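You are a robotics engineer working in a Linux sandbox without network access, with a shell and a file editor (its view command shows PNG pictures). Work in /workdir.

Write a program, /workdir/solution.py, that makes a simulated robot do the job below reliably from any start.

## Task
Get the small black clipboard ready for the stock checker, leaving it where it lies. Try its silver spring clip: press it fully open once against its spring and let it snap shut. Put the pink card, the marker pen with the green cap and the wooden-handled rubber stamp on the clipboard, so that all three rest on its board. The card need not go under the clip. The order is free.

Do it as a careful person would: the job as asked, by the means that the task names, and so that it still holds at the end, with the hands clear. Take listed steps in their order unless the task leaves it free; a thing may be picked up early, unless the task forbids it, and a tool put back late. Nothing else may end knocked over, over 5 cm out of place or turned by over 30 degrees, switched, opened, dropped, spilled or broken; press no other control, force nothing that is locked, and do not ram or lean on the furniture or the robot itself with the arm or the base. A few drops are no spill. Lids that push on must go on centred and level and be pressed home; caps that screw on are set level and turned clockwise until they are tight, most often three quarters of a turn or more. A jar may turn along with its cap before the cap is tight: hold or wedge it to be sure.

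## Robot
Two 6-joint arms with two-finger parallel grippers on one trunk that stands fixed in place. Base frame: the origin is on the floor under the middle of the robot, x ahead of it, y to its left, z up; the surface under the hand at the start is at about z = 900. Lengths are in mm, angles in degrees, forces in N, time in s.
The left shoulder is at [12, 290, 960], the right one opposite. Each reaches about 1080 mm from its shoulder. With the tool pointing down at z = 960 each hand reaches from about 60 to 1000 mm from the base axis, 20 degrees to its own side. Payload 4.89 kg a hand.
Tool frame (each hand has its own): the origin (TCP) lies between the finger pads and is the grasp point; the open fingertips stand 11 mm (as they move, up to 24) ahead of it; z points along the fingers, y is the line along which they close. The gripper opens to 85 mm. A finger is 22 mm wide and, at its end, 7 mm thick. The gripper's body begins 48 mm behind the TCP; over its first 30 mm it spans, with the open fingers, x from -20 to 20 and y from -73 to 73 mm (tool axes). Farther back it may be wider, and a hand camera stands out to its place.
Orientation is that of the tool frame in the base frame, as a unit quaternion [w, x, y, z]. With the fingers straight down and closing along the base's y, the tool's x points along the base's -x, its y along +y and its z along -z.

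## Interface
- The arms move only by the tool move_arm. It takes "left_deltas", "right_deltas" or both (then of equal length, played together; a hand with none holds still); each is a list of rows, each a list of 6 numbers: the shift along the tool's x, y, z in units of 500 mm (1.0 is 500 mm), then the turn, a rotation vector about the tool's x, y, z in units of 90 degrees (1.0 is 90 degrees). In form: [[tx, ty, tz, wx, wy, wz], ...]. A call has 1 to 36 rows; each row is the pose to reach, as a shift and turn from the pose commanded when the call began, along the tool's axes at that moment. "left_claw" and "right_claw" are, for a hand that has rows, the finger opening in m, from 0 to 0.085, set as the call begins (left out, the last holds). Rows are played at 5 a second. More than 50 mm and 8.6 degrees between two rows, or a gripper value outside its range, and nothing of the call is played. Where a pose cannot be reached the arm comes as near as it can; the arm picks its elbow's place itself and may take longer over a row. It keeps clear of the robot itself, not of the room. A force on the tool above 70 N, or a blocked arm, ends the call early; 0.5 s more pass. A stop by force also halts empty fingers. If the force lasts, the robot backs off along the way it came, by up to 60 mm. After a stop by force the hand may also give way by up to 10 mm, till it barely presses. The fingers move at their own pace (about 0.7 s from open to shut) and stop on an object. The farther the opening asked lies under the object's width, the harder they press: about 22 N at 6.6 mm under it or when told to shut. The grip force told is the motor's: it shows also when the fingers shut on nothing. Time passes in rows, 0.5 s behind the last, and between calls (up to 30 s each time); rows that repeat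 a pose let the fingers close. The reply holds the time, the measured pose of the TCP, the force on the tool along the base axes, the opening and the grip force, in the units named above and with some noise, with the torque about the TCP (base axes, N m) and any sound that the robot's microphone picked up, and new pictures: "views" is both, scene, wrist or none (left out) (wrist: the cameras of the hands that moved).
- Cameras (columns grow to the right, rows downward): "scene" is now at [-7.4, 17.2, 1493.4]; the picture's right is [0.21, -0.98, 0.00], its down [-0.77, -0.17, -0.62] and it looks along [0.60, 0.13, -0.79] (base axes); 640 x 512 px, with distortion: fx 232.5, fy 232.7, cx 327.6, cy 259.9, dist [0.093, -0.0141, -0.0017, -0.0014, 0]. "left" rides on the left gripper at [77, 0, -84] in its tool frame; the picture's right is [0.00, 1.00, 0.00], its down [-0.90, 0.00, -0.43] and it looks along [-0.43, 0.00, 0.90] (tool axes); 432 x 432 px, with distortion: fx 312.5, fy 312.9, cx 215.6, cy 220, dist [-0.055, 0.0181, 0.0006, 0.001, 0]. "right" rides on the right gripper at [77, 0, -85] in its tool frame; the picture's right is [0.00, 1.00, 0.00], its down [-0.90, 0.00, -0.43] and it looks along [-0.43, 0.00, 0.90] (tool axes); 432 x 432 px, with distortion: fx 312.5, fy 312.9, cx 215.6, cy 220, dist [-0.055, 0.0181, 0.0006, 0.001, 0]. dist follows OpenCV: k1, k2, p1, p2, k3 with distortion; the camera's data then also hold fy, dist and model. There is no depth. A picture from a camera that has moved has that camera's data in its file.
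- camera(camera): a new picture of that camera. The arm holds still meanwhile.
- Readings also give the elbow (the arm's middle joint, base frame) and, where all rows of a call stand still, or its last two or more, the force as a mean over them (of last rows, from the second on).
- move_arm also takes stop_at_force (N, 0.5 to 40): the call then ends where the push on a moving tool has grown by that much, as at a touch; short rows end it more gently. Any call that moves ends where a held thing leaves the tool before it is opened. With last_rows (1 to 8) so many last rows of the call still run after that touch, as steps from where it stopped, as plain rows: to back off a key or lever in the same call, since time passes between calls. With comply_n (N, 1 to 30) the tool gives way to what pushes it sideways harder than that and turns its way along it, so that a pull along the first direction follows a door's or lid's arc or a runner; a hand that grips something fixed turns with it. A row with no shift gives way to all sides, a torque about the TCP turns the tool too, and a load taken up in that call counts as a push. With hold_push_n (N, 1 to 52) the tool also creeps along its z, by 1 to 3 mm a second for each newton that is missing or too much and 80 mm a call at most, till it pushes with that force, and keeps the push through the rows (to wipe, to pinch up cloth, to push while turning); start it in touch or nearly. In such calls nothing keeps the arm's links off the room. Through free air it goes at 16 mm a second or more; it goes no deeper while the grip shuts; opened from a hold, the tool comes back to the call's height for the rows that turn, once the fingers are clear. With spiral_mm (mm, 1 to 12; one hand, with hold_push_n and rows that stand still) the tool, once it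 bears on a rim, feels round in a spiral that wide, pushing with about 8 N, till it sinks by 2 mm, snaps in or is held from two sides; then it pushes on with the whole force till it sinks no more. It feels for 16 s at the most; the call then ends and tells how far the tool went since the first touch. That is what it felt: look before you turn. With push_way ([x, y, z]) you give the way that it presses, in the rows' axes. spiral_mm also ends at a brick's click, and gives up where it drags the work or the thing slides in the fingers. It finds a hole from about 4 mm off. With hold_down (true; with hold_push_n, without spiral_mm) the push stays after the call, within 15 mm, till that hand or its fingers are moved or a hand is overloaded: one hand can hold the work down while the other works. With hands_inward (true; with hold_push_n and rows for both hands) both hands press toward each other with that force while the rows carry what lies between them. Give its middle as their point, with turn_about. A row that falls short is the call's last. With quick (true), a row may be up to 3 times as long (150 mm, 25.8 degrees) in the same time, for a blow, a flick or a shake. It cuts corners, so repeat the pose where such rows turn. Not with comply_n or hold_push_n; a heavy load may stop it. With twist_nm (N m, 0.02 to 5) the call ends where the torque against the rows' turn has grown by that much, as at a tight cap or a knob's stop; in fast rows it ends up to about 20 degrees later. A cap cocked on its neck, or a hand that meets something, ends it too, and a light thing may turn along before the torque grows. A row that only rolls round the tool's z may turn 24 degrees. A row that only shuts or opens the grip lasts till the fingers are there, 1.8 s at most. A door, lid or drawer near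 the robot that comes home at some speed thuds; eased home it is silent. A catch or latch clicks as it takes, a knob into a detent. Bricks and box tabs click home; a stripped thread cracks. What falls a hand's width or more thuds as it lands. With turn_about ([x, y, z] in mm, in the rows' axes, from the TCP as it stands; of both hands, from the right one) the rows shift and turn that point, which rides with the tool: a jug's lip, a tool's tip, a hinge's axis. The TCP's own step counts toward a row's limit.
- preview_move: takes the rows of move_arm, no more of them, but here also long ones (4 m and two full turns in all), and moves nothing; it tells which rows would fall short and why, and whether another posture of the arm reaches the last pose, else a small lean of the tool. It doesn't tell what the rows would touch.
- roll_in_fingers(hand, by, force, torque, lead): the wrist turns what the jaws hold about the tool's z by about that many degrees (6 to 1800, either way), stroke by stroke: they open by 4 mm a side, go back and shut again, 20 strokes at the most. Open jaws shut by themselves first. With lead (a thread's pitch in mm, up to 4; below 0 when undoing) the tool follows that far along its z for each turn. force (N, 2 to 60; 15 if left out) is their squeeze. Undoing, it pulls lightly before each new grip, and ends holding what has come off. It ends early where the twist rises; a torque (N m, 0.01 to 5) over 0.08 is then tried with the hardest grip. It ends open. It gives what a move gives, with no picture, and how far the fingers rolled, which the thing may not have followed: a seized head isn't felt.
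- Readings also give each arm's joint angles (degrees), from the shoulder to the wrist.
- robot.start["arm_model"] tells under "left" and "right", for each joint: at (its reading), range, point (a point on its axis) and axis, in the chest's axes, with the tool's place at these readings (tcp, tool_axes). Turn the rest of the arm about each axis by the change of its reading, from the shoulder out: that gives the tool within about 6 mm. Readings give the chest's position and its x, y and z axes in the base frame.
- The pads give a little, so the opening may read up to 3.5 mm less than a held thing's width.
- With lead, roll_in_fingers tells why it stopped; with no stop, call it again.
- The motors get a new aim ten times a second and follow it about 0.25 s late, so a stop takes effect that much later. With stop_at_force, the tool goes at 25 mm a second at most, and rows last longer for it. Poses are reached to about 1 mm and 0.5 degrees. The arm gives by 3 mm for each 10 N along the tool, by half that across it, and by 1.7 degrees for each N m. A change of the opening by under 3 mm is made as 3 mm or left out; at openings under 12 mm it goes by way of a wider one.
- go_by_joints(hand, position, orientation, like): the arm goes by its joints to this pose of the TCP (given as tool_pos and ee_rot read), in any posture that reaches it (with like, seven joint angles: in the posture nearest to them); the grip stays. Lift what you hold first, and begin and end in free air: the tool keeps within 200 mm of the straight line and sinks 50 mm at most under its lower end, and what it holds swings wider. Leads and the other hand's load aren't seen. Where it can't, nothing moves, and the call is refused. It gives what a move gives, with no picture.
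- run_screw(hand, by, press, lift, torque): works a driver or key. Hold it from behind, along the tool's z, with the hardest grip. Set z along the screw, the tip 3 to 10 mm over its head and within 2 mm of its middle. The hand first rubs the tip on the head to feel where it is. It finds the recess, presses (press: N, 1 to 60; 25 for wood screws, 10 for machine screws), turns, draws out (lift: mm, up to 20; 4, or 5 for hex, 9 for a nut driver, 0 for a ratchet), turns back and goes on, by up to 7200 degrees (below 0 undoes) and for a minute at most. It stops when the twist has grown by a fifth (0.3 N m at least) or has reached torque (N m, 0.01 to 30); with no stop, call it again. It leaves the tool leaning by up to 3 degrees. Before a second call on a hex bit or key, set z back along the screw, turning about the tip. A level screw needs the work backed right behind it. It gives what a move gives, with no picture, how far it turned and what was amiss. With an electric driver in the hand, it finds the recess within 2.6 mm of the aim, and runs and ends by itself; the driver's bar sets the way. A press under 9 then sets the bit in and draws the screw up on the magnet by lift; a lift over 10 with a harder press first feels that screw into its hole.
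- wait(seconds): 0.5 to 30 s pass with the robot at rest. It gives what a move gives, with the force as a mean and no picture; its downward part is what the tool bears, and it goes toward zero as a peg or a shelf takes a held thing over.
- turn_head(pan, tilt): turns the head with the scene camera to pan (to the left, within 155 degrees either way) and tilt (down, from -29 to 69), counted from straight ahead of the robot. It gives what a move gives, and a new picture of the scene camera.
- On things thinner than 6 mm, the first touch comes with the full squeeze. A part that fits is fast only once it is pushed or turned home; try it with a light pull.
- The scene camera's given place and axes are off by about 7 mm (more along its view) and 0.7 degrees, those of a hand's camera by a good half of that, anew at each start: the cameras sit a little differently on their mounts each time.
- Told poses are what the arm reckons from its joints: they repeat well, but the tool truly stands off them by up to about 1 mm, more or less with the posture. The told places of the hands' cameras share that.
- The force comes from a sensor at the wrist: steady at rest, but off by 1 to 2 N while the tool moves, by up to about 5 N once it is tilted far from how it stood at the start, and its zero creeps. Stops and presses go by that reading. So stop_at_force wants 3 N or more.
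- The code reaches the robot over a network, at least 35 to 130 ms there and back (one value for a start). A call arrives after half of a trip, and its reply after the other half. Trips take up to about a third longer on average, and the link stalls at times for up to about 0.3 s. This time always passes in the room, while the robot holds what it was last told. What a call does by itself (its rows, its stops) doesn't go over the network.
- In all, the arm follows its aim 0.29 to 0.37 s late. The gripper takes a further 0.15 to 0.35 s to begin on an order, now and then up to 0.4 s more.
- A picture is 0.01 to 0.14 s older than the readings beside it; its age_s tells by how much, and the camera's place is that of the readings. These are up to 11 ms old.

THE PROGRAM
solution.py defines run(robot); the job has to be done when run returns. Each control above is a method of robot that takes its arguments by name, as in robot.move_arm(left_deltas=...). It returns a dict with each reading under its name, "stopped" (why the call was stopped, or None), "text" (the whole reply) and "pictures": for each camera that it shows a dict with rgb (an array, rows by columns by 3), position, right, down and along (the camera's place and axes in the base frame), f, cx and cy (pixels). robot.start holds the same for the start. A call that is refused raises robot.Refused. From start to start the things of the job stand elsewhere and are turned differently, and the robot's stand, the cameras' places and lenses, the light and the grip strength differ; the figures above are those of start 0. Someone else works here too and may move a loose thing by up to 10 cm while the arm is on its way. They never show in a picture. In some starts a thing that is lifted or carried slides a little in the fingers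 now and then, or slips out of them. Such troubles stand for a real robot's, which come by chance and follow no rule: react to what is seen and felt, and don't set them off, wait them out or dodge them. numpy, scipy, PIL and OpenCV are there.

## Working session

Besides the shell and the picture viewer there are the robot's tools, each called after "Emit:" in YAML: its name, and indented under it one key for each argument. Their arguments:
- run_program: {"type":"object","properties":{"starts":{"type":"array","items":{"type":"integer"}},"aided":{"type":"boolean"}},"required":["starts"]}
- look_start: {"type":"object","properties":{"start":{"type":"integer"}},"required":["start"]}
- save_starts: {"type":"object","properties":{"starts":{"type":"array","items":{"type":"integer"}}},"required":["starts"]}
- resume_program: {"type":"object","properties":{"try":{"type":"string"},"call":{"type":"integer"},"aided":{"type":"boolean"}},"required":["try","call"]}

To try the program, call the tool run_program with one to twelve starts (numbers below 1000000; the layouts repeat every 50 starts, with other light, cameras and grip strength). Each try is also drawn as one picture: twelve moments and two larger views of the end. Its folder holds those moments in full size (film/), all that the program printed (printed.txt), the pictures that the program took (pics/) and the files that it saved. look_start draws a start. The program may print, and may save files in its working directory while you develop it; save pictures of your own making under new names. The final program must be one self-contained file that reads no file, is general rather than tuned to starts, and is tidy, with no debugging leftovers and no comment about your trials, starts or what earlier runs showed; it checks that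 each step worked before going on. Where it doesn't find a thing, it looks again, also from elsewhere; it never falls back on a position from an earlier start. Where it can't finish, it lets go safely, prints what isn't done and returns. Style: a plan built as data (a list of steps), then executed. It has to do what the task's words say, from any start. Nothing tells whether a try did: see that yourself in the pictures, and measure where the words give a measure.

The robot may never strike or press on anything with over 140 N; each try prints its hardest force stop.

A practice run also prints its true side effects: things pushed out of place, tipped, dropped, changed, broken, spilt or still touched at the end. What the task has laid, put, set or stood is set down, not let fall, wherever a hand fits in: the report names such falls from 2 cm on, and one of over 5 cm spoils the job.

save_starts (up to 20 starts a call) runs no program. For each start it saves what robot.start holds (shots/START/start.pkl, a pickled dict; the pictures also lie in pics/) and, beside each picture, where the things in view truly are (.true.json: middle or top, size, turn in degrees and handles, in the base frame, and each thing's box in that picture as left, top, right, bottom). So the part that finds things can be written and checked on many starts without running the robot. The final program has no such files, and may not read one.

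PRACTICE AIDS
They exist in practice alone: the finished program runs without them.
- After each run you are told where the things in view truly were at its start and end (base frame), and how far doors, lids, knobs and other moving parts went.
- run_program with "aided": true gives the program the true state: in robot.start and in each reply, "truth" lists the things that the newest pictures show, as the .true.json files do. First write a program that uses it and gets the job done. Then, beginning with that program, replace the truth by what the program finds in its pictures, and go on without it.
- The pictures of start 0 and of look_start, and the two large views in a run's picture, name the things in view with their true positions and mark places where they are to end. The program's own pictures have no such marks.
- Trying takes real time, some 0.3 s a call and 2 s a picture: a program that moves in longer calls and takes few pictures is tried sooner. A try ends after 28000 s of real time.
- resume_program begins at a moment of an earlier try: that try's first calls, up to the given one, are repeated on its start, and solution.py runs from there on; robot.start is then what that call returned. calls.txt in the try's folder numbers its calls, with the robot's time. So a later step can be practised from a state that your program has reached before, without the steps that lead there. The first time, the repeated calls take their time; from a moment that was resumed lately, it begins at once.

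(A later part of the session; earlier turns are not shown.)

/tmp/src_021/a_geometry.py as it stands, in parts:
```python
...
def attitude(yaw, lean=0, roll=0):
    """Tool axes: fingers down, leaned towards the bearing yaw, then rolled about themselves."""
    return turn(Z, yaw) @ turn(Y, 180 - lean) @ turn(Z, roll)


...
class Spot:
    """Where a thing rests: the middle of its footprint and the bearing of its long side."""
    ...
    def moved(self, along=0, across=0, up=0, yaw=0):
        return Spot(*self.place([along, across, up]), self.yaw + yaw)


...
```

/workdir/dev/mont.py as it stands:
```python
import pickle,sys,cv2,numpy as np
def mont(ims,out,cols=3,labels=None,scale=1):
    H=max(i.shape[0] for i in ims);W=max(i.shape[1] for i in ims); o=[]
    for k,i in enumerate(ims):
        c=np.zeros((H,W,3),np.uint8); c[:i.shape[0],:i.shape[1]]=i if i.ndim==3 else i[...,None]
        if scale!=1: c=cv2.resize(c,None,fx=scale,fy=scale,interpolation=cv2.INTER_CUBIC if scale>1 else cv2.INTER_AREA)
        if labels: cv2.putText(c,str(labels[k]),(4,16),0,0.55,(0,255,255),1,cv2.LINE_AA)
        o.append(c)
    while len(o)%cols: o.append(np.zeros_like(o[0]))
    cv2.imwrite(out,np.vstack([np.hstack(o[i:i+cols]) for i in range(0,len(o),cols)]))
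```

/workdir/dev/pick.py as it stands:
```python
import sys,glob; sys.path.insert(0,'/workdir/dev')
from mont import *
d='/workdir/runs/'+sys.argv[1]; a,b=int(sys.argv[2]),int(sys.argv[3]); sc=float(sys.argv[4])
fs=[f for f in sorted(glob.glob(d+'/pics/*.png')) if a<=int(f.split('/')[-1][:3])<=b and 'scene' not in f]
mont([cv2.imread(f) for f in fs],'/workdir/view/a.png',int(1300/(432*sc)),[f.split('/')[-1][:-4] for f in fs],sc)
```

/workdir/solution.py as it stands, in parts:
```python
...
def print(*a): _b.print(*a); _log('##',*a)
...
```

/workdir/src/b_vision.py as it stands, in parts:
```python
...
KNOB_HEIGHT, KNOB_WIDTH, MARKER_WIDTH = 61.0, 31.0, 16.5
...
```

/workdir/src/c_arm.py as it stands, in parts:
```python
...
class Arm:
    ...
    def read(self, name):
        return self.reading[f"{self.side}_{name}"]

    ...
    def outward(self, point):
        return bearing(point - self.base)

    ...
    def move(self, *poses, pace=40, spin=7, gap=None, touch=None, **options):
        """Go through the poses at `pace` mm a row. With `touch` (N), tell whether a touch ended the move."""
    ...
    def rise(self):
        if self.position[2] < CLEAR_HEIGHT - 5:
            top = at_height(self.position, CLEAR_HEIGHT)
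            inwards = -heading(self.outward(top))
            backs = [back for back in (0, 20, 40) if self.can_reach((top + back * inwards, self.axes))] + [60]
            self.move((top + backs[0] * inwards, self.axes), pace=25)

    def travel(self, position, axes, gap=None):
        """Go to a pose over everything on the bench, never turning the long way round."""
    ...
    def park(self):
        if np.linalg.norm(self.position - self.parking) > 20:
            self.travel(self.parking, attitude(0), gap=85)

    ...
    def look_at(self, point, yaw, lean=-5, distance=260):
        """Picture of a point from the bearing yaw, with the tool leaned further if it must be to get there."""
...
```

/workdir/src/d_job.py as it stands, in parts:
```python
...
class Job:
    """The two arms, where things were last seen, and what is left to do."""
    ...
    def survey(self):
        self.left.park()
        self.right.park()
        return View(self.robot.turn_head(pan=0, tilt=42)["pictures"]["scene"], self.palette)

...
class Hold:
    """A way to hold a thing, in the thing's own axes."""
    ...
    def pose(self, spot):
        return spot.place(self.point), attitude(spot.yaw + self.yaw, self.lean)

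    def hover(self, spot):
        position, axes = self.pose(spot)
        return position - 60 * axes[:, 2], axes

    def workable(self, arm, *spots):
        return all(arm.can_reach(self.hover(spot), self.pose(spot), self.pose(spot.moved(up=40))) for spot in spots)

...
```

Emit:
run_program:
  starts: [76,78,26,5,7,9,11,13,16,18]
  aided: true

```text
start 76: the program ran to its end; ended at 468 s after 234 calls; force stops 0; side effects: none; picture: runs/029_start76/film.png
truly, at the start (base frame, mm): small clipboard clip middle [859.0, -291.0, 920.0], turned to -0.0 degrees (shut 0.0, open 25.0); index card middle [563.0, -214.0, 901.0], turned -133.0 degrees; small clipboard middle [785.0, -275.0, 909.0], turned -102.0 degrees; marker pen middle [630.0, 227.0, 908.0], turned 0.0 degrees; rubber stamp middle [667.0, 383.0, 939.0], turned 149.0 degrees; sachet middle [564.0, 86.0, 908.0]; marker cap middle [630.0, 172.0, 910.0], turned 0.0 degrees; label roll middle [688.0, 10.0, 937.0], turned -80.0 degrees; sachet middle [594.0, -24.0, 908.0]; label roll middle [778.0, -45.0, 929.0], turned -20.0 degrees; label roll middle [765.0, -155.0, 929.0], turned -70.0 degrees; white label roll middle [743.0, -419.0, 958.0], turned -90.0 degrees; low open carton middle [730.0, -462.0, 952.0], turned -107.0 degrees; white label roll middle [707.0, -503.0, 958.0], turned -90.0 degrees; wad of clear bags middle [890.0, -47.0, 963.0]
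truly, at the end (base frame, mm): small clipboard clip middle [859.0, -291.0, 920.0], turned to -0.0 degrees (shut 0.0, open 25.0); index card middle [727.0, -282.0, 913.0], turned 168.0 degrees; small clipboard middle [785.0, -275.0, 909.0], turned -102.0 degrees; marker pen middle [771.0, -239.0, 920.0], turned -102.0 degrees; rubber stamp middle [808.0, -299.0, 951.0], turned 78.0 degrees; marker cap middle [502.0, 700.0, 910.0], turned -90.0 degrees; handwritten note middle [555.0, -665.0, 900.0], its own corners [[519.0, -591.0, 901.0], [492.0, -718.0, 900.0], [590.0, -739.0, 900.0], [617.0, -612.0, 900.0]], 100% lying open; white label roll middle [707.0, -503.0, 958.0], turned -90.0 degrees; marker pen middle [557.0, 700.0, 908.0], turned -90.0 degrees; low open carton middle [730.0, -462.0, 952.0], turned -107.0 degrees; white label roll middle [743.0, -419.0, 958.0], turned -90.0 degrees
truly, parts that move: small clipboard clip turns from 0 (shut) to 25 (open) degrees: -0 at the start, -0 to -0 on the way, -0 at the end; tape gun pressure roller turns from 0 (shut) to 360 (open) degrees: -0 at the start, -0 to -0 on the way, -0 at the end
put the marker on the board: TEST dropped
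Not done: the clip has not been tried

start 78: the program ran to its end; ended at 497 s after 253 calls; force stops 0; side effects: none; picture: runs/029_start78/film.png
truly, at the start (base frame, mm): small clipboard clip middle [909.0, -291.0, 920.0], turned to -0.0 degrees (shut 0.0, open 25.0); index card middle [567.0, -221.0, 901.0], turned -57.0 degrees; small clipboard middle [835.0, -275.0, 909.0], turned -102.0 degrees; marker pen middle [680.0, 227.0, 908.0], turned 0.0 degrees; rubber stamp middle [856.0, 111.0, 939.0], turned -103.0 degrees; white label roll middle [793.0, -419.0, 958.0], turned -90.0 degrees; white label roll middle [757.0, -503.0, 958.0], turned -90.0 degrees; low open carton middle [780.0, -462.0, 952.0], turned -107.0 degrees; sachet middle [614.0, 86.0, 908.0]; marker cap middle [680.0, 172.0, 910.0], turned 0.0 degrees; label roll middle [815.0, -155.0, 929.0], turned -70.0 degrees; sachet middle [644.0, -24.0, 908.0]; label roll middle [738.0, 10.0, 937.0], turned -80.0 degrees; handwritten note middle [605.0, -665.0, 900.0], its own corners [[569.0, -591.0, 901.0], [542.0, -718.0, 900.0], [640.0, -739.0, 900.0], [667.0, -612.0, 900.0]], 100% lying open; label roll middle [828.0, -45.0, 929.0], turned -20.0 degrees
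truly, at the end (base frame, mm): small clipboard clip middle [909.0, -291.0, 920.0], turned to -0.0 degrees (shut 0.0, open 25.0); index card middle [775.0, -282.0, 913.0], turned -12.0 degrees; small clipboard middle [835.0, -275.0, 909.0], turned -102.0 degrees; marker pen middle [821.0, -241.0, 920.0], turned 78.0 degrees; rubber stamp middle [858.0, -301.0, 951.0], turned -102.0 degrees; marker cap middle [552.0, 700.0, 910.0], turned -90.0 degrees; handwritten note middle [605.0, -665.0, 900.0], its own corners [[569.0, -591.0, 901.0], [542.0, -718.0, 900.0], [640.0, -739.0, 900.0], [667.0, -612.0, 900.0]], 100% lying open; marker pen middle [607.0, 700.0, 908.0], turned -90.0 degrees; white label roll middle [757.0, -503.0, 958.0], turned -90.0 degrees; low open carton middle [780.0, -462.0, 952.0], turned -107.0 degrees; white label roll middle [793.0, -419.0, 958.0], turned -90.0 degrees
truly, parts that move: small clipboard clip turns from 0 (shut) to 25 (open) degrees: -0 at the start, -0 to -0 on the way, -0 at the end; tape gun pressure roller turns from 0 (shut) to 360 (open) degrees: -0 at the start, -0 to -0 on the way, -0 at the end
lay the card on the board: the card is no longer where it was
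put the marker on the board: TEST dropped
Not done: the clip has not been tried

start 26: the program ran to its end; ended at 480 s after 236 calls; force stops 0; side effects: none; picture: runs/029_start26/film.png
truly, at the start (base frame, mm): small clipboard clip middle [859.0, -291.0, 920.0], turned to -0.0 degrees (shut 0.0, open 25.0); index card middle [563.0, -214.0, 901.0], turned -133.0 degrees; small clipboard middle [785.0, -275.0, 909.0], turned -102.0 degrees; marker pen middle [630.0, 227.0, 908.0], turned 0.0 degrees; rubber stamp middle [667.0, 383.0, 939.0], turned 149.0 degrees; marker cap middle [630.0, 172.0, 910.0], turned 0.0 degrees; sachet middle [564.0, 86.0, 908.0]; label roll middle [688.0, 10.0, 937.0], turned -80.0 degrees; sachet middle [594.0, -24.0, 908.0]; white label roll middle [743.0, -419.0, 958.0], turned -90.0 degrees; label roll middle [765.0, -155.0, 929.0], turned -70.0 degrees; white label roll middle [707.0, -503.0, 958.0], turned -90.0 degrees; low open carton middle [730.0, -462.0, 952.0], turned -107.0 degrees; label roll middle [778.0, -45.0, 929.0], turned -20.0 degrees
truly, at the end (base frame, mm): small clipboard clip middle [859.0, -291.0, 920.0], turned to -0.0 degrees (shut 0.0, open 25.0); index card middle [722.0, -284.0, 913.0], turned 168.0 degrees; small clipboard middle [785.0, -275.0, 909.0], turned -102.0 degrees; marker pen middle [770.0, -241.0, 921.0], turned -102.0 degrees; rubber stamp middle [808.0, -299.0, 951.0], turned 78.0 degrees; marker cap middle [502.0, 700.0, 910.0], turned -90.0 degrees; handwritten note middle [555.0, -665.0, 900.0], its own corners [[519.0, -591.0, 901.0], [492.0, -718.0, 900.0], [590.0, -739.0, 900.0], [617.0, -612.0, 900.0]], 100% lying open; white label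 roll middle [707.0, -503.0, 958.0], turned -90.0 degrees; marker pen middle [557.0, 700.0, 908.0], turned -90.0 degrees; low open carton middle [730.0, -462.0, 952.0], turned -107.0 degrees; white label roll middle [743.0, -419.0, 958.0], turned -90.0 degrees
truly, parts that move: small clipboard clip turns from 0 (shut) to 25 (open) degrees: -0 at the start, -0 to -0 on the way, -0 at the end; tape gun pressure roller turns from 0 (shut) to 360 (open) degrees: -0 at the start, -0 to -0 on the way, -0 at the end
put the marker on the board: TEST dropped
Not done: the clip has not been tried

start 5: the program ran to its end; ended at 826 s after 461 calls; force stops 0; side effects: none; picture: runs/029_start5/film.png
truly, at the start (base frame, mm): small clipboard clip middle [909.0, -191.0, 920.0], turned to -0.0 degrees (shut 0.0, open 25.0); index card middle [642.0, -119.0, 901.0], turned 113.0 degrees; small clipboard middle [835.0, -175.0, 909.0], turned -102.0 degrees; marker pen middle [680.0, 327.0, 908.0], turned 0.0 degrees; rubber stamp middle [739.0, 452.0, 939.0], turned -4.0 degrees; white label roll middle [793.0, -319.0, 958.0], turned -90.0 degrees; white label roll middle [757.0, -403.0, 958.0], turned -90.0 degrees; sachet middle [614.0, 186.0, 908.0]; low open carton middle [780.0, -362.0, 952.0], turned -107.0 degrees; marker cap middle [680.0, 272.0, 910.0], turned 0.0 degrees; label roll middle [815.0, -55.0, 929.0], turned -70.0 degrees; sachet middle [644.0, 76.0, 908.0]; label roll middle [738.0, 110.0, 937.0], turned -80.0 degrees; handwritten note middle [605.0, -565.0, 900.0], its own corners [[570.0, -491.0, 901.0], [542.0, -618.0, 900.0], [640.0, -639.0, 900.0], [667.0, -512.0, 900.0]], 100% lying open; label roll middle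 [828.0, 55.0, 929.0], turned -20.0 degrees
truly, at the end (base frame, mm): small clipboard clip middle [909.0, -191.0, 920.0], turned to -0.0 degrees (shut 0.0, open 25.0); index card middle [777.0, -182.0, 913.0], turned 168.0 degrees; small clipboard middle [835.0, -175.0, 909.0], turned -102.0 degrees; marker pen middle [820.0, -141.0, 920.0], turned 78.0 degrees; rubber stamp middle [610.0, -192.0, 916.0], turned -81.0 degrees; handwritten note middle [605.0, -565.0, 900.0], its own corners [[570.0, -491.0, 901.0], [542.0, -618.0, 900.0], [640.0, -639.0, 900.0], [667.0, -512.0, 900.0]], 100% lying open; white label roll middle [757.0, -410.0, 958.0], turned -88.0 degrees; marker cap middle [552.0, 800.0, 910.0], turned -90.0 degrees; sachet middle [614.0, 186.0, 908.0]
truly, parts that move: small clipboard clip turns from 0 (shut) to 25 (open) degrees: -0 at the start, -0 to -0 on the way, -0 at the end; tape gun pressure roller turns from 0 (shut) to 360 (open) degrees: -0 at the start, -0 to -0 on the way, -0 at the end
put the marker on the board: TEST dropped
put the stamp on the board: it slipped out of the fingers
put the stamp on the board: the fingers met something on the way to the fallen stamp
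put the stamp on the board: the fingers met something on the way to the fallen stamp
put the stamp on the board: the fingers met something on the way to the fallen stamp
put the stamp on the board: the fingers met something on the way to the fallen stamp
put the stamp on the board: the fingers met something on the way to the fallen stamp
check the board: the fingers met something on the way to the fallen stamp
check the board: the fingers met something on the way to the fallen stamp
check the board: the fingers met something on the way to the fallen stamp
Not done: the stamp is not on the board; the clip has not been tried

start 7: the program ran to its end; ended at 483 s after 236 calls; force stops 0; side effects: none; picture: runs/029_start7/film.png
truly, at the start (base frame, mm): small clipboard clip middle [859.0, -191.0, 920.0], turned to -0.0 degrees (shut 0.0, open 25.0); index card middle [496.0, -36.0, 901.0], turned -18.0 degrees; small clipboard middle [785.0, -175.0, 909.0], turned -102.0 degrees; marker pen middle [630.0, 327.0, 908.0], turned 0.0 degrees; rubber stamp middle [784.0, 387.0, 939.0], turned 131.0 degrees; marker cap middle [630.0, 272.0, 910.0], turned 0.0 degrees; sachet middle [564.0, 186.0, 908.0]; label roll middle [688.0, 110.0, 937.0], turned -80.0 degrees; sachet middle [594.0, 76.0, 908.0]; label roll middle [778.0, 55.0, 929.0], turned -20.0 degrees; white label roll middle [743.0, -319.0, 958.0], turned -90.0 degrees; white label roll middle [707.0, -403.0, 958.0], turned -90.0 degrees; low open carton middle [730.0, -362.0, 952.0], turned -107.0 degrees; label roll middle [765.0, -55.0, 929.0], turned -70.0 degrees; wad of clear bags middle [890.0, 53.0, 963.0]
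truly, at the end (base frame, mm): small clipboard clip middle [859.0, -191.0, 920.0], turned to -0.0 degrees (shut 0.0, open 25.0); index card middle [727.0, -181.0, 913.0], turned -12.0 degrees; small clipboard middle [785.0, -175.0, 909.0], turned -102.0 degrees; marker pen middle [772.0, -138.0, 920.0], turned 78.0 degrees; rubber stamp middle [808.0, -200.0, 951.0], turned 78.0 degrees; handwritten note middle [555.0, -565.0, 900.0], its own corners [[520.0, -491.0, 901.0], [492.0, -618.0, 900.0], [590.0, -639.0, 900.0], [617.0, -512.0, 900.0]], 100% lying open; white label roll middle [707.0, -403.0, 958.0], turned -90.0 degrees; low open carton middle [730.0, -362.0, 952.0], turned -107.0 degrees; marker cap middle [502.0, 800.0, 910.0], turned -90.0 degrees; sachet middle [564.0, 186.0, 908.0]; white label roll middle [743.0, -319.0, 958.0], turned -90.0 degrees; marker pen middle [557.0, 800.0, 908.0], turned -90.0 degrees
truly, parts that move: small clipboard clip turns from 0 (shut) to 25 (open) degrees: -0 at the start, -0 to -0 on the way, -0 at the end; tape gun pressure roller turns from 0 (shut) to 360 (open) degrees: -0 at the start, -0 to -0 on the way, -0 at the end
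put the marker on the board: TEST dropped
Not done: the clip has not been tried

start 9: the program ran to its end; ended at 517 s after 253 calls; force stops 0; side effects: none; picture: runs/029_start9/film.png
truly, at the start (base frame, mm): small clipboard clip middle [909.0, -241.0, 920.0], turned to -0.0 degrees (shut 0.0, open 25.0); index card middle [635.0, -135.0, 901.0], turned -108.0 degrees; small clipboard middle [835.0, -225.0, 909.0], turned -102.0 degrees; marker pen middle [680.0, 277.0, 908.0], turned 0.0 degrees; rubber stamp middle [1031.0, 344.0, 939.0], turned 169.0 degrees; white label roll middle [793.0, -369.0, 958.0], turned -90.0 degrees; white label roll middle [757.0, -453.0, 958.0], turned -90.0 degrees; low open carton middle [780.0, -412.0, 952.0], turned -107.0 degrees; sachet middle [614.0, 136.0, 908.0]; marker cap middle [680.0, 222.0, 910.0], turned 0.0 degrees; sachet middle [644.0, 26.0, 908.0]; handwritten note middle [605.0, -615.0, 900.0], its own corners [[569.0, -541.0, 901.0], [542.0, -668.0, 900.0], [640.0, -689.0, 900.0], [667.0, -562.0, 900.0]], 100% lying open; label roll middle [815.0, -105.0, 929.0], turned -70.0 degrees; label roll middle [738.0, 60.0, 937.0], turned -80.0 degrees
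truly, at the end (base frame, mm): small clipboard clip middle [909.0, -241.0, 920.0], turned to -0.0 degrees (shut 0.0, open 25.0); index card middle [777.0, -231.0, 913.0], turned 168.0 degrees; small clipboard middle [835.0, -225.0, 909.0], turned -102.0 degrees; marker pen middle [822.0, -188.0, 920.0], turned -102.0 degrees; rubber stamp middle [859.0, -248.0, 951.0], turned 77.0 degrees; handwritten note middle [605.0, -615.0, 900.0], its own corners [[569.0, -541.0, 901.0], [542.0, -668.0, 900.0], [640.0, -689.0, 900.0], [667.0, -562.0, 900.0]], 100% lying open; marker cap middle [552.0, 750.0, 910.0], turned -90.0 degrees; white label roll middle [757.0, -453.0, 958.0], turned -90.0 degrees; marker pen middle [607.0, 750.0, 908.0], turned -90.0 degrees; low open carton middle [780.0, -412.0, 952.0], turned -107.0 degrees
truly, parts that move: small clipboard clip turns from 0 (shut) to 25 (open) degrees: -0 at the start, -0 to -0 on the way, -0 at the end; tape gun pressure roller turns from 0 (shut) to 360 (open) degrees: -0 at the start, -0 to -0 on the way, -0 at the end; tape gun tape roll turns from 0 (shut) to 360 (open) degrees: 0.1 at the start, 0.1 to 0.1 on the way, 0.1 at the end
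bring the stamp over: it slipped out of the fingers
put the marker on the board: it slipped out of the fingers
put the marker on the board: TEST dropped
Not done: the clip has not been tried

start 11: the program ran to its end; ended at 577 s after 275 calls; force stops 0; side effects: none; picture: runs/029_start11/film.png
truly, at the start (base frame, mm): small clipboard clip middle [909.0, -241.0, 920.0], turned to -0.0 degrees (shut 0.0, open 25.0); index card middle [582.0, -372.0, 901.0], turned -89.0 degrees; small clipboard middle [835.0, -225.0, 909.0], turned -102.0 degrees; marker pen middle [680.0, 277.0, 908.0], turned 0.0 degrees; rubber stamp middle [896.0, 439.0, 939.0], turned -129.0 degrees; sachet middle [614.0, 136.0, 908.0]; sachet middle [644.0, 26.0, 908.0]; white label roll middle [793.0, -369.0, 958.0], turned -90.0 degrees; marker cap middle [680.0, 222.0, 910.0], turned 0.0 degrees; label roll middle [738.0, 60.0, 937.0], turned -80.0 degrees; white label roll middle [757.0, -453.0, 958.0], turned -90.0 degrees; label roll middle [815.0, -105.0, 929.0], turned -70.0 degrees; low open carton middle [780.0, -412.0, 952.0], turned -107.0 degrees
truly, at the end (base frame, mm): small clipboard clip middle [909.0, -241.0, 920.0], turned to -0.0 degrees (shut 0.0, open 25.0); index card middle [777.0, -231.0, 913.0], turned 168.0 degrees; small clipboard middle [835.0, -225.0, 909.0], turned -102.0 degrees; marker pen middle [819.0, -189.0, 920.0], turned 77.0 degrees; rubber stamp middle [858.0, -249.0, 951.0], turned -102.0 degrees; handwritten note middle [605.0, -615.0, 900.0], its own corners [[569.0, -541.0, 901.0], [542.0, -668.0, 900.0], [640.0, -689.0, 900.0], [667.0, -562.0, 900.0]], 100% lying open; marker cap middle [552.0,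 750.0, 910.0], turned -90.0 degrees; white label roll middle [757.0, -453.0, 958.0], turned -90.0 degrees; marker pen middle [607.0, 750.0, 908.0], turned -90.0 degrees; low open carton middle [780.0, -412.0, 952.0], turned -107.0 degrees
truly, parts that move: small clipboard clip turns from 0 (shut) to 25 (open) degrees: -0 at the start, -0 to -0 on the way, -0 at the end; tape gun pressure roller turns from 0 (shut) to 360 (open) degrees: -0 at the start, -0 to -0 on the way, -0 at the end; tape gun tape roll turns from 0 (shut) to 360 (open) degrees: 0.1 at the start, 0.1 to 0.1 on the way, 0.1 at the end
put the marker on the board: TEST dropped
put the stamp on the board: TEST dropped
Not done: the clip has not been tried

start 13: the program ran to its end; ended at 693 s after 353 calls; force stops 0; side effects: none; picture: runs/029_start13/film.png
truly, at the start (base frame, mm): small clipboard clip middle [859.0, -291.0, 920.0], turned to -0.0 degrees (shut 0.0, open 25.0); index card middle [498.0, -299.0, 901.0], turned -97.0 degrees; small clipboard middle [785.0, -275.0, 909.0], turned -102.0 degrees; marker pen middle [630.0, 227.0, 908.0], turned 0.0 degrees; rubber stamp middle [694.0, 129.0, 939.0], turned -63.0 degrees; white label roll middle [707.0, -503.0, 958.0], turned -90.0 degrees; white label roll middle [743.0, -419.0, 958.0], turned -90.0 degrees; low open carton middle [730.0, -462.0, 952.0], turned -107.0 degrees; sachet middle [564.0, 86.0, 908.0]; sachet middle [594.0, -24.0, 908.0]; marker cap middle [630.0, 172.0, 910.0], turned 0.0 degrees; label roll middle [688.0, 10.0, 937.0], turned -80.0 degrees; handwritten note middle [555.0, -665.0, 900.0], its own corners [[519.0, -591.0, 901.0], [492.0, -718.0, 900.0], [590.0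, -739.0, 900.0], [617.0, -612.0, 900.0]], 100% lying open; label roll middle [765.0, -155.0, 929.0], turned -70.0 degrees; label roll middle [778.0, -45.0, 929.0], turned -20.0 degrees; small open carton middle [1015.0, -365.0, 950.0], turned -99.0 degrees
truly, at the end (base frame, mm): small clipboard clip middle [859.0, -290.0, 920.0], turned to -0.0 degrees (shut 0.0, open 25.0); index card middle [724.0, -279.0, 913.0], turned 172.0 degrees; small clipboard middle [785.0, -275.0, 909.0], turned -102.0 degrees; marker pen middle [771.0, -237.0, 920.0], turned 78.0 degrees; rubber stamp middle [809.0, -297.0, 951.0], turned 78.0 degrees; marker cap middle [502.0, 700.0, 910.0], turned -90.0 degrees; handwritten note middle [555.0, -665.0, 900.0], its own corners [[519.0, -591.0, 901.0], [492.0, -718.0, 900.0], [590.0, -739.0, 900.0], [617.0, -612.0, 900.0]], 100% lying open; white label roll middle [707.0, -503.0, 958.0], turned -90.0 degrees; marker pen middle [557.0, 700.0, 908.0], turned -90.0 degrees; low open carton middle [730.0, -462.0, 952.0], turned -107.0 degrees; white label roll middle [743.0, -419.0, 958.0], turned -90.0 degrees
truly, parts that move: small clipboard clip turns from 0 (shut) to 25 (open) degrees: -0 at the start, -0 to -0 on the way, -0 at the end; tape gun pressure roller turns from 0 (shut) to 360 (open) degrees: -0 at the start, -0 to -0 on the way, -0 at the end
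lay the card on the board: the card is no longer where it was
put the marker on the board: it slipped out of the fingers
put the marker on the board: TEST dropped
put the stamp on the board: TEST dropped
put the stamp on the board: it slipped out of the fingers
Not done: the clip has not been tried

start 16: the program ran to its end; ended at 602 s after 296 calls; force stops 0; side effects: none; picture: runs/029_start16/film.png
truly, at the start (base frame, mm): small clipboard clip middle [859.0, -291.0, 920.0], turned to -0.0 degrees (shut 0.0, open 25.0); index card middle [595.0, -227.0, 901.0], turned -96.0 degrees; small clipboard middle [785.0, -275.0, 909.0], turned -102.0 degrees; marker pen middle [630.0, 227.0, 908.0], turned 0.0 degrees; rubber stamp middle [828.0, 421.0, 939.0], turned 63.0 degrees; sachet middle [564.0, 86.0, 908.0]; marker cap middle [630.0, 172.0, 910.0], turned 0.0 degrees; label roll middle [688.0, 10.0, 937.0], turned -80.0 degrees; sachet middle [594.0, -24.0, 908.0]; white label roll middle [743.0, -419.0, 958.0], turned -90.0 degrees; label roll middle [765.0, -155.0, 929.0], turned -70.0 degrees; low open carton middle [730.0, -462.0, 952.0], turned -107.0 degrees; white label roll middle [707.0, -503.0, 958.0], turned -90.0 degrees; label roll middle [778.0, -45.0, 929.0], turned -20.0 degrees; wad of clear bags middle [890.0, -47.0, 963.0]
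truly, at the end (base frame, mm): small clipboard clip middle [859.0, -291.0, 920.0], turned to -0.0 degrees (shut 0.0, open 25.0); index card middle [727.0, -282.0, 913.0], turned 167.0 degrees; small clipboard middle [785.0, -275.0, 909.0], turned -102.0 degrees; marker pen middle [770.0, -241.0, 920.0], turned -102.0 degrees; rubber stamp middle [809.0, -302.0, 951.0], turned 79.0 degrees; marker cap middle [502.0, 700.0, 910.0], turned -90.0 degrees; handwritten note middle [555.0, -665.0, 900.0], its own corners [[519.0, -591.0, 901.0], [492.0, -718.0, 900.0], [590.0, -739.0, 900.0], [617.0, -612.0, 900.0]], 100% lying open; white label roll middle [707.0, -503.0, 958.0], turned -90.0 degrees; marker pen middle [557.0, 700.0, 908.0], turned -90.0 degrees; low open carton middle [730.0, -462.0, 952.0], turned -107.0 degrees; white label roll middle [743.0, -419.0, 958.0], turned -90.0 degrees
truly, parts that move: small clipboard clip turns from 0 (shut) to 25 (open) degrees: -0 at the start, -0 to -0 on the way, -0 at the end; tape gun pressure roller turns from 0 (shut) to 360 (open) degrees: -0 at the start, -0 to -0 on the way, -0 at the end; tape gun tape roll turns from 0 (shut) to 360 (open) degrees: 0.1 at the start, 0.1 to 0.1 on the way, 0.1 at the end; order box short right flap turns from 0 (shut) to 190 (open) degrees: 102 at the start, 102 to 102 on the way, 102 at the end
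lay the card on the board: the card is no longer where it was
bring the stamp over: it slipped out of the fingers
put the marker on the board: TEST dropped
Not done: the clip has not been tried

start 18: the program ran to its end; ended at 532 s after 270 calls; force stops 0; side effects: none; picture: runs/029_start18/film.png
truly, at the start (base frame, mm): small clipboard clip middle [809.0, -191.0, 920.0], turned to -0.0 degrees (shut 0.0, open 25.0); index card middle [515.0, -115.0, 901.0], turned 71.0 degrees; small clipboard middle [735.0, -175.0, 909.0], turned -102.0 degrees; marker pen middle [580.0, 327.0, 908.0], turned 0.0 degrees; rubber stamp middle [690.0, 298.0, 939.0], turned 15.0 degrees; marker cap middle [580.0, 272.0, 910.0], turned 0.0 degrees; white label roll middle [693.0, -319.0, 958.0], turned -90.0 degrees; white label roll middle [657.0, -403.0, 958.0], turned -90.0 degrees; low open carton middle [680.0, -362.0, 952.0], turned -107.0 degrees; sachet middle [514.0, 186.0, 908.0]; label roll middle [638.0, 110.0, 937.0], turned -80.0 degrees; sachet middle [544.0, 76.0, 908.0]; label roll middle [728.0, 55.0, 929.0], turned -20.0 degrees; label roll middle [715.0, -55.0, 929.0], turned -70.0 degrees; handwritten note middle [505.0, -565.0, 900.0], its own corners [[470.0, -491.0, 901.0], [442.0, -618.0, 900.0], [540.0, -639.0, 900.0], [567.0, -512.0, 900.0]], 100% lying open; wad of clear bags middle [840.0, 53.0, 963.0]
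truly, at the end (base frame, mm): small clipboard clip middle [809.0, -191.0, 920.0], turned to -0.0 degrees (shut 0.0, open 25.0); index card middle [676.0, -180.0, 913.0], turned -12.0 degrees; small clipboard middle [735.0, -175.0, 909.0], turned -102.0 degrees; marker pen middle [721.0, -139.0, 920.0], turned 78.0 degrees; rubber stamp middle [759.0, -198.0, 951.0], turned -101.0 degrees; handwritten note middle [505.0, -565.0, 900.0], its own corners [[470.0, -491.0, 901.0], [442.0, -618.0, 900.0], [540.0, -639.0, 900.0], [567.0, -512.0, 900.0]], 100% lying open; white label roll middle [657.0, -403.0, 958.0], turned -90.0 degrees; low open carton middle [680.0, -362.0, 952.0], turned -107.0 degrees; white label roll middle [693.0, -319.0, 958.0], turned -90.0 degrees; sachet middle [514.0, 186.0, 908.0]; marker cap middle [452.0, 800.0, 910.0], turned -90.0 degrees; marker pen middle [507.0, 800.0, 908.0], turned -90.0 degrees
truly, parts that move: small clipboard clip turns from 0 (shut) to 25 (open) degrees: -0 at the start, -0 to -0 on the way, -0 at the end; tape gun pressure roller turns from 0 (shut) to 360 (open) degrees: -0 at the start, -0 to -0 on the way, -0 at the end
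lay the card on the board: the card is no longer where it was
put the marker on the board: TEST dropped
Not done: the clip has not been tried
```

```bash
cd /workdir && grep -v clutter runs/029_start5/log.txt | sed -n '/[0-9] put the stamp on the board/,$p' | cut -c1-190 | head -48; ls runs/029_start5/pics/*.png | sed 's/.*\///' | sed -n '75,110p' | tr '\n' ' '
```

```text
238 498.8 put the stamp on the board
   242 measure stamp (593.4,-247.3,900.0,-60.0) [0.8, 0.85] err(-0.6,1.7,0.0,-1.0)
   246 measure clipboard (833.1,-174.5,900.0,-12.2) [0.98, 0.98] err(-1.9,0.5,0.0,-0.2)
   249 confirm stamp d [ 0.4 -0.9] 0.0 0.89 0.89 err(-0.2,0.7,0.0,-1.0)
   251 confirm stamp d [ 0.  -0.3] -0.5 0.84 0.84 err(-0.2,0.4,0.0,-1.5)
     252 grip 0 [ 593.9 -248.5  964.1] 31.3 22.9
   ! 254 524.8 [] stopped in row 12 (right hand): the held thing left the tool; the commanded pose is now the measured one
## put the stamp on the board: it slipped out of the fingers
   260 measure stamp None [0.47, 0.33] 
   264 measure stamp None [0.52, 0.33] 
   268 measure stamp None [0.53, 0.33] 
   272 measure fallen stamp (606.6,-190.5,900.0,9.0) [0.73, 0.74] 
   free [ 593.4 -190.6  900. ] [ 613.4 -102.6  900. ]
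   277 confirm fallen stamp d [-0.3  0. ] 0.8 0.68 0.68 
## put the stamp on the board: the fingers met something on the way to the fallen stamp
   284 measure stamp None [0.53, 0.37] 
   288 measure stamp None [0.53, 0.33] 
   292 measure stamp None [0.51, 0.33] 
   296 measure fallen stamp (606.6,-190.6,900.0,9.2) [0.74, 0.76] 
   free [ 593.4 -190.7  900. ] [ 613.4 -102.7  900. ]
   301 confirm fallen stamp d [-0.2 -0. ] 0.2 0.69 0.69 
## put the stamp on the board: the fingers met something on the way to the fallen stamp
   308 measure stamp None [0.49, 0.33] 
   312 measure stamp None [0.51, 0.34] 
   316 measure stamp None [0.54, 0.33] 
   320 measure fallen stamp (606.4,-190.6,900.0,9.2) [0.74, 0.73] 
   free [ 593.4 -190.7  900. ] [ 609.4 -102.7  900. ]
   325 confirm fallen stamp d [0. 0.] 0.2 0.69 0.69 
## put the stamp on the board: the fingers met something on the way to the fallen stamp
   332 measure stamp None [0.53, 0.38] 
   336 measure stamp None [0.52, 0.33] 
   340 measure stamp None [0.51, 0.33] 
   344 measure fallen stamp (606.3,-190.5,900.0,9.2) [0.73, 0.77] 
   free [ 593.4 -190.7  900. ] [ 613.4 -102.7  900. ]
   349 confirm fallen stamp d [0. 0.] 0.5 0.69 0.69 
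## put the stamp on the board: the fingers met something on the way to the fallen stamp
   356 measure stamp None [0.49, 0.33] 
   360 measure stamp None [0.51, 0.33] 
   364 measure stamp None [0.54, 0.32] 
   368 measure fallen stamp (606.7,-190.7,900.0,9.2) [0.74, 0.74] 
   free [ 593.4 -190.8  900. ] [ 617.4 -102.8  900. ]
   373 confirm fallen stamp d [-0.   0.2] 0.2 0.69 0.69 
## put the stamp on the board: the fingers met something on the way to the fallen stamp
376 700.6 check the board
   380 measure clipboard (833.3,-174.6,900.0,-12.0) [0.98, 0.98] err(-1.7,0.4,0.0,0.0)
   380 measure card (775.5,-180.6,912.0,-11.8) [0.94, 0.98] err(-1.5,1.4,0.0,0.2)
   380 measure marker (813.7,-138.5,912.0,-12.0) [0.91, 0.8] err(0.8,0.8,3.0,0.8)
   380 measure stamp None [0.0, 0.0] 
267_right.png 276_right.png 279_right.png 281_right.png 283_right.png 285_right.png 287_right.png 290_right.png 292_right.png 300_right.png 302_right.png 304_right.png 306_right.png 308_right.png 310_right.png 312_right.png 314_right.png 316_right.png 320_right.png 325_right.png 327_right.png 329_right.png 331_right.png 333_right.png 335_right.png 337_right.png 340_right.png 342_right.png 345_right.png 350_right.png 352_right.png 354_right.png 356_right.png 358_right.png 360_right.png 362_right.png 
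```

```bash
cd /workdir && python3 dev/pick.py 029_start5 300 325 0.6; sed -n '272,282p' runs/029_start5/calls.txt
```

```text
272 549.5 s camera
273 552.1 s move_arm
274 552.2 s camera
275 554.3 s move_arm
276 558.7 s move_arm
277 558.7 s camera
278 560.3 s move_arm
279 561.3 s wait
280 563.1 s move_arm
281 565.6 s move_arm
282 565.7 s camera
```

View /workdir/view/a.png

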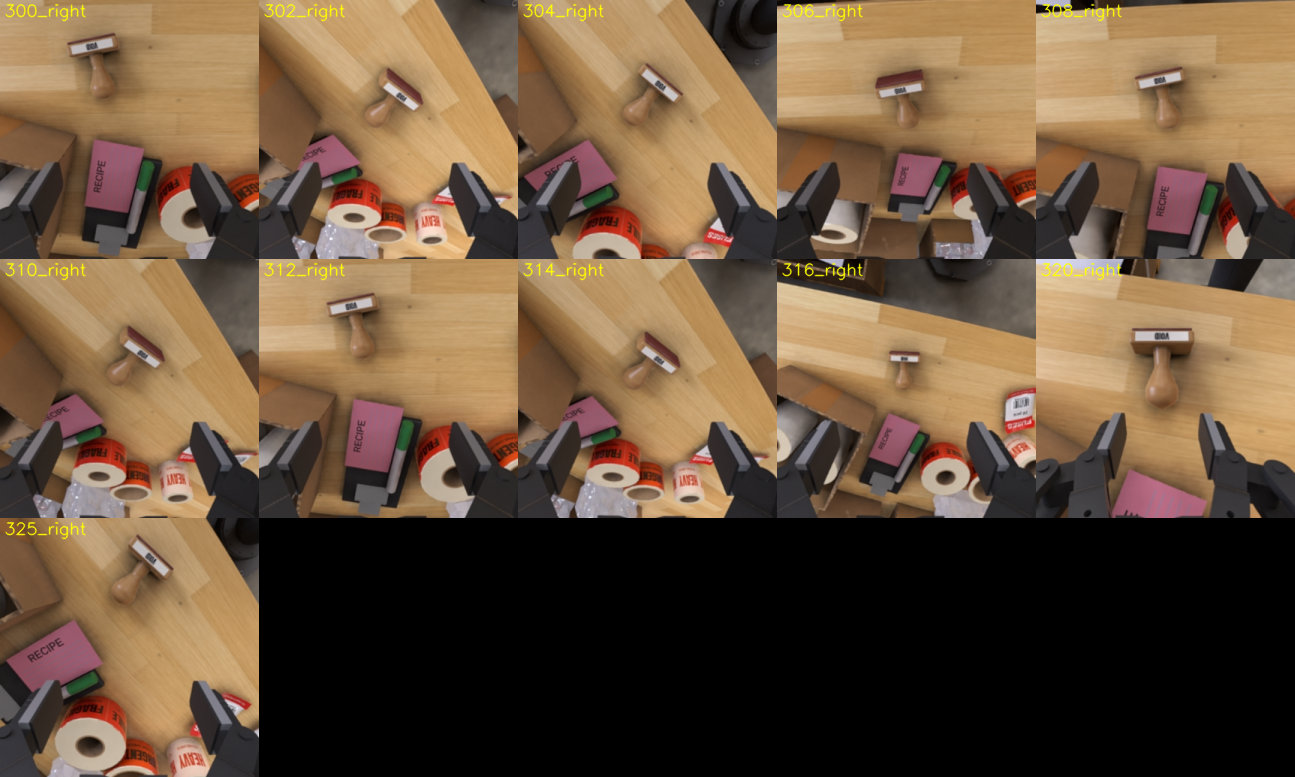

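```bash
cd /workdir && cat src/a_geometry.py src/b_vision.py src/c_arm.py src/d_job.py > solution.py && cat >> solution.py <<'E'

def run(robot):
    np.set_printoptions(precision=1, suppress=True, linewidth=200)
    robot.start.setdefault("arm_model", None)
    import pickle
    r = robot.wait(seconds=0.5)
    print(r["text"])
    w,x,y,z = r["right_ee_rot"]; A = Rotation.from_quat([x,y,z,w]).as_matrix(); print(A)
    r = robot.move_arm(right_deltas=[[0,0,(i+1)*5/500,0,0,0] for i in range(12)], stop_at_force=5, views="both")
    print(r["text"])
    r = robot.wait(seconds=1); print(r["text"])
    robot.turn_head(pan=-15, tilt=42)
E
```

```text
(no output)
```

Emit:
resume_program:
  try: "runs/029_start5"
  call: 276
  aided: true

```text
start 5: the program ran to its end; ended at 567 s after 4 calls; force stops 0; side effects: stamp was dropped, not set down; rubber stamp was let fall 8 cm into its place; picture: runs/030_start5/film.png
truly, at the start (base frame, mm): small clipboard clip middle [909.0, -191.0, 920.0], turned to -0.0 degrees (shut 0.0, open 25.0); index card middle [642.0, -119.0, 901.0], turned 113.0 degrees; small clipboard middle [835.0, -175.0, 909.0], turned -102.0 degrees; marker pen middle [680.0, 327.0, 908.0], turned 0.0 degrees; rubber stamp middle [739.0, 452.0, 939.0], turned -4.0 degrees; white label roll middle [793.0, -319.0, 958.0], turned -90.0 degrees; white label roll middle [757.0, -403.0, 958.0], turned -90.0 degrees; sachet middle [614.0, 186.0, 908.0]; low open carton middle [780.0, -362.0, 952.0], turned -107.0 degrees; marker cap middle [680.0, 272.0, 910.0], turned 0.0 degrees; label roll middle [815.0, -55.0, 929.0], turned -70.0 degrees; sachet middle [644.0, 76.0, 908.0]; label roll middle [738.0, 110.0, 937.0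], turned -80.0 degrees; handwritten note middle [605.0, -565.0, 900.0], its own corners [[570.0, -491.0, 901.0], [542.0, -618.0, 900.0], [640.0, -639.0, 900.0], [667.0, -512.0, 900.0]], 100% lying open; label roll middle [828.0, 55.0, 929.0], turned -20.0 degrees
truly, at the end (base frame, mm): small clipboard clip middle [909.0, -191.0, 920.0], turned to -0.0 degrees (shut 0.0, open 25.0); index card middle [777.0, -183.0, 913.0], turned 168.0 degrees; small clipboard middle [835.0, -176.0, 909.0], turned -102.0 degrees; marker pen middle [601.0, -91.0, 908.0], turned -135.0 degrees; rubber stamp middle [914.0, -193.0, 939.0], turned -100.0 degrees; white label roll middle [793.0, -319.0, 958.0], turned -90.0 degrees; label roll middle [815.0, -55.0, 929.0], turned -70.0 degrees; low open carton middle [780.0, -362.0, 952.0], turned -107.0 degrees; label roll middle [828.0, 55.0, 929.0], turned -20.0 degrees; small open carton middle [1065.0, -265.0, 950.0], turned -99.0 degrees; wad of clear bags middle [940.0, 53.0, 963.0]; marker cap middle [561.0, -54.0, 909.0], turned -135.0 degrees; label roll middle [738.0, 110.0, 937.0], turned -80.0 degrees; clear bag of clips middle [1102.0, -58.0, 950.0]; sachet middle [644.0, 76.0, 908.0]; cardboard pick box middle [1106.0, -57.0, 1061.0], turned -99.0 degrees
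truly, parts that move: small clipboard clip turns from 0 (shut) to 25 (open) degrees: -0 at the start, -0 to -0 on the way, -0 at the end; tape gun pressure roller turns from 0 (shut) to 360 (open) degrees: -0 at the start, -0 to -0 on the way, -0 at the end
clock: 560.9
left_tool_pos: [398.4, 481.0, 1174.5]
left_ee_rot: [0.002, -0.002, 1.0, 0.002]
left_wrist_force: [-0.4, 1.0, 0.0]
left_mean force: [-0.4, 0.95, -0.06]
left_wrist_torque: [-0.13, -0.07, -0.02]
left_finger_gap: 85.3
left_grasp_force: 0.0
left_joint angles: [-33.1, -23.7, 0.0, 103.9, 80.5, 90.0, -32.9]
left_elbow: [-79.1, 320.9, 1349.1]
right_tool_pos: [820.4, -201.2, 1073.5]
right_ee_rot: [-0.077, 0.256, 0.964, 0.011]
right_wrist_force: [0.4, 0.8, 0.6]
right_mean force: [0.42, 0.9, 0.6]
right_wrist_torque: [-0.14, 0.05, 0.02]
right_finger_gap: 51.3
right_grasp_force: 0.0
right_joint angles: [5.0, 51.5, 0.0, 23.5, 67.0, 85.9, 34.4]
right_elbow: [391.1, -384.0, 1225.1]
chest position: [-0.1, 0.0, 960.2]
chest axes: [[1.0, 0.0, 0.0], [0.0, 1.0, 0.0], [0.0, 0.0, 1.0]]
head pan, tilt: [0.1, 41.9]
[[-0.9  0.5 -0.1]
 [ 0.5  0.9  0.1]
 [ 0.2 -0.  -1. ]]
clock: 564.0
left_tool_pos: [398.4, 481.0, 1174.5]
left_ee_rot: [0.002, -0.002, 1.0, 0.002]
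left_wrist_force: [-0.3, 1.0, -0.1]
left_wrist_torque: [-0.15, -0.04, -0.01]
left_finger_gap: 85.3
left_grasp_force: 0.1
left_joint angles: [-33.1, -23.7, 0.0, 103.9, 80.5, 90.0, -32.9]
left_elbow: [-79.1, 320.9, 1349.1]
right_tool_pos: [812.2, -197.2, 1014.5]
right_ee_rot: [-0.077, 0.256, 0.964, 0.011]
right_wrist_force: [1.1, 0.6, 0.7]
right_wrist_torque: [-0.1, 0.14, 0.02]
right_finger_gap: 51.3
right_grasp_force: 0.0
right_joint angles: [5.4, 47.3, 0.0, 39.9, 79.2, 85.8, 34.8]
right_elbow: [370.0, -384.2, 1247.8]
right joints allow a turn about the tool's z of: [140.0, -210.0]
chest position: [-0.1, 0.0, 960.2]
chest axes: [[1.0, 0.0, 0.0], [0.0, 1.0, 0.0], [0.0, 0.0, 1.0]]
head pan, tilt: [0.1, 41.9]
clock: 565.6
left_tool_pos: [398.3, 481.0, 1174.5]
left_ee_rot: [0.002, -0.002, 1.0, 0.002]
left_wrist_force: [-0.5, 0.9, 0.0]
left_mean force: [-0.41, 0.94, -0.02]
left_wrist_torque: [-0.12, -0.07, -0.01]
left_finger_gap: 85.3
left_grasp_force: 0.0
left_joint angles: [-33.1, -23.7, 0.0, 103.9, 80.5, 90.0, -32.9]
left_elbow: [-79.1, 320.9, 1349.1]
right_tool_pos: [812.2, -197.3, 1014.5]
right_ee_rot: [-0.077, 0.256, 0.964, 0.011]
right_wrist_force: [1.1, 0.8, 0.8]
right_mean force: [0.95, 0.69, 0.88]
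right_wrist_torque: [-0.13, 0.13, 0.03]
right_finger_gap: 51.3
right_grasp_force: 0.0
right_joint angles: [5.4, 47.3, 0.0, 39.9, 79.3, 85.8, 34.8]
right_elbow: [370.0, -384.2, 1247.8]
chest position: [-0.1, 0.0, 960.2]
chest axes: [[1.0, 0.0, 0.0], [0.0, 1.0, 0.0], [0.0, 0.0, 1.0]]
head pan, tilt: [0.1, 41.9]
```

```bash
cd /workdir && cat src/a_geometry.py src/b_vision.py src/c_arm.py src/d_job.py > solution.py && cat >> solution.py <<'E'

def run(robot):
    np.set_printoptions(precision=1, suppress=True, linewidth=200)
    job = Job(robot); job.survey(); arm = job.right
    fallen = Spot(606.6, -190.5, 900, 9)
    def by_knob(knob, yaw, lean):
        return Hold(knob - 14 * attitude(yaw, lean)[:, 2], yaw, lean, KNOB_WIDTH)
    point = np.array([613.4, -102.6, 900])
    for skew, a, lean in product((0, 15, -15), (job.right, job.left), (45, 35)):
        lying, standing = by_knob(np.array([23, 0, 17.5]), skew, -lean), by_knob(KNOB_HEIGHT * Z, -90, 90 - lean)
        facing = np.clip(fallen.yaw + skew, a.outward(point) - 30, a.outward(point) + 30)
        over, goal = Spot(*point, facing - skew).moved(-23, 0, 30), Spot(*point, facing + 90)
        print(skew, a.side, lean, lying.workable(a, fallen, over), standing.workable(a, goal))
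    for lean in (45, 35):
        h = by_knob(np.array([23, 0, 17.5]), 0, -lean)
        if not h.workable(arm, fallen): continue
        arm.travel(*h.hover(fallen), gap=51)
        print('hover', arm.position, arm.read('wrist_force'), arm.read('joint angles'))
        t = arm.move(h.hover(fallen), h.pose(fallen), pace=5, touch=5)
        print(lean, t, arm.position, h.pose(fallen)[0], arm.read('wrist_force'), arm.read('wrist_torque'), arm.reading['stopped'])
        r = robot.wait(seconds=1); print(r['right_mean force'], r['right_wrist_torque'], r['right_joint angles'])
        robot.turn_head(pan=-15, tilt=42)
        job.left.look_at(np.array([720,-200,980.]), -80, lean=55, distance=300) if lean == 45 else None
        job.left.park()
        arm.rise()
E
```

```text
(no output)
```

Emit:
run_program:
  starts: [5]
  aided: true

```text
start 5: the program crashed; ended at 10 s after 4 calls; force stops 0; side effects: none; picture: runs/031_start5/film.png
truly, at the start (base frame, mm): small clipboard clip middle [909.0, -191.0, 920.0], turned to -0.0 degrees (shut 0.0, open 25.0); index card middle [642.0, -119.0, 901.0], turned 113.0 degrees; small clipboard middle [835.0, -175.0, 909.0], turned -102.0 degrees; marker pen middle [680.0, 327.0, 908.0], turned 0.0 degrees; rubber stamp middle [739.0, 452.0, 939.0], turned -4.0 degrees; white label roll middle [793.0, -319.0, 958.0], turned -90.0 degrees; white label roll middle [757.0, -403.0, 958.0], turned -90.0 degrees; sachet middle [614.0, 186.0, 908.0]; low open carton middle [780.0, -362.0, 952.0], turned -107.0 degrees; marker cap middle [680.0, 272.0, 910.0], turned 0.0 degrees; label roll middle [815.0, -55.0, 929.0], turned -70.0 degrees; sachet middle [644.0, 76.0, 908.0]; label roll middle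 [738.0, 110.0, 937.0], turned -80.0 degrees; handwritten note middle [605.0, -565.0, 900.0], its own corners [[570.0, -491.0, 901.0], [542.0, -618.0, 900.0], [640.0, -639.0, 900.0], [667.0, -512.0, 900.0]], 100% lying open; label roll middle [828.0, 55.0, 929.0], turned -20.0 degrees
truly, at the end (base frame, mm): small clipboard clip middle [909.0, -191.0, 920.0], turned to -0.0 degrees (shut 0.0, open 25.0); index card middle [642.0, -119.0, 901.0], turned 113.0 degrees; small clipboard middle [835.0, -175.0, 909.0], turned -102.0 degrees; marker pen middle [680.0, 327.0, 908.0], turned 0.0 degrees; rubber stamp middle [739.0, 452.0, 939.0], turned -4.0 degrees; white label roll middle [793.0, -319.0, 958.0], turned -90.0 degrees; label roll middle [815.0, -55.0, 929.0], turned -70.0 degrees; low open carton middle [780.0, -362.0, 952.0], turned -107.0 degrees; white label roll middle [757.0, -403.0, 958.0], turned -90.0 degrees; sachet middle [644.0, 76.0, 908.0]; label roll middle [828.0, 55.0, 929.0], turned -20.0 degrees; label roll middle [738.0, 110.0, 937.0], turned -80.0 degrees; wad of clear bags middle [940.0, 53.0, 963.0]; sachet middle [614.0, 186.0, 908.0]; handwritten note middle [605.0, -565.0, 900.0], its own corners [[570.0, -491.0, 901.0], [542.0, -618.0, 900.0], [640.0, -639.0, 900.0], [667.0, -512.0, 900.0]], 100% lying open; small open carton middle [1065.0, -265.0, 950.0], turned -99.0 degrees
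truly, parts that move: small clipboard clip turns from 0 (shut) to 25 (open) degrees: -0 at the start, -0 to -0 on the way, -0 at the end
0 right 45 False True
0 right 35 True True
0 left 45 False True
0 left 35 False True
15 right 45 False True
15 right 35 True True
15 left 45 False True
15 left 35 False True
-15 right 45 False True
-15 right 35 True True
-15 left 45 False True
-15 left 35 False True
Traceback (most recent call last):
  File "solution.py", line 1200, in run
    arm.travel(*h.hover(fallen), gap=51)
    ~~~~~~~~~~^^^^^^^^^^^^^^^^^^^^^^^^^^
  File "solution.py", line 469, in travel
    self.move(*poses, gap=gap)
    ~~~~~~~~~^^^^^^^^^^^^^^^^^
  File "solution.py", line 439, in move
    raise Trouble(f"the {self.side} arm fell short")
<run_path>.Trouble: the right arm fell short
```

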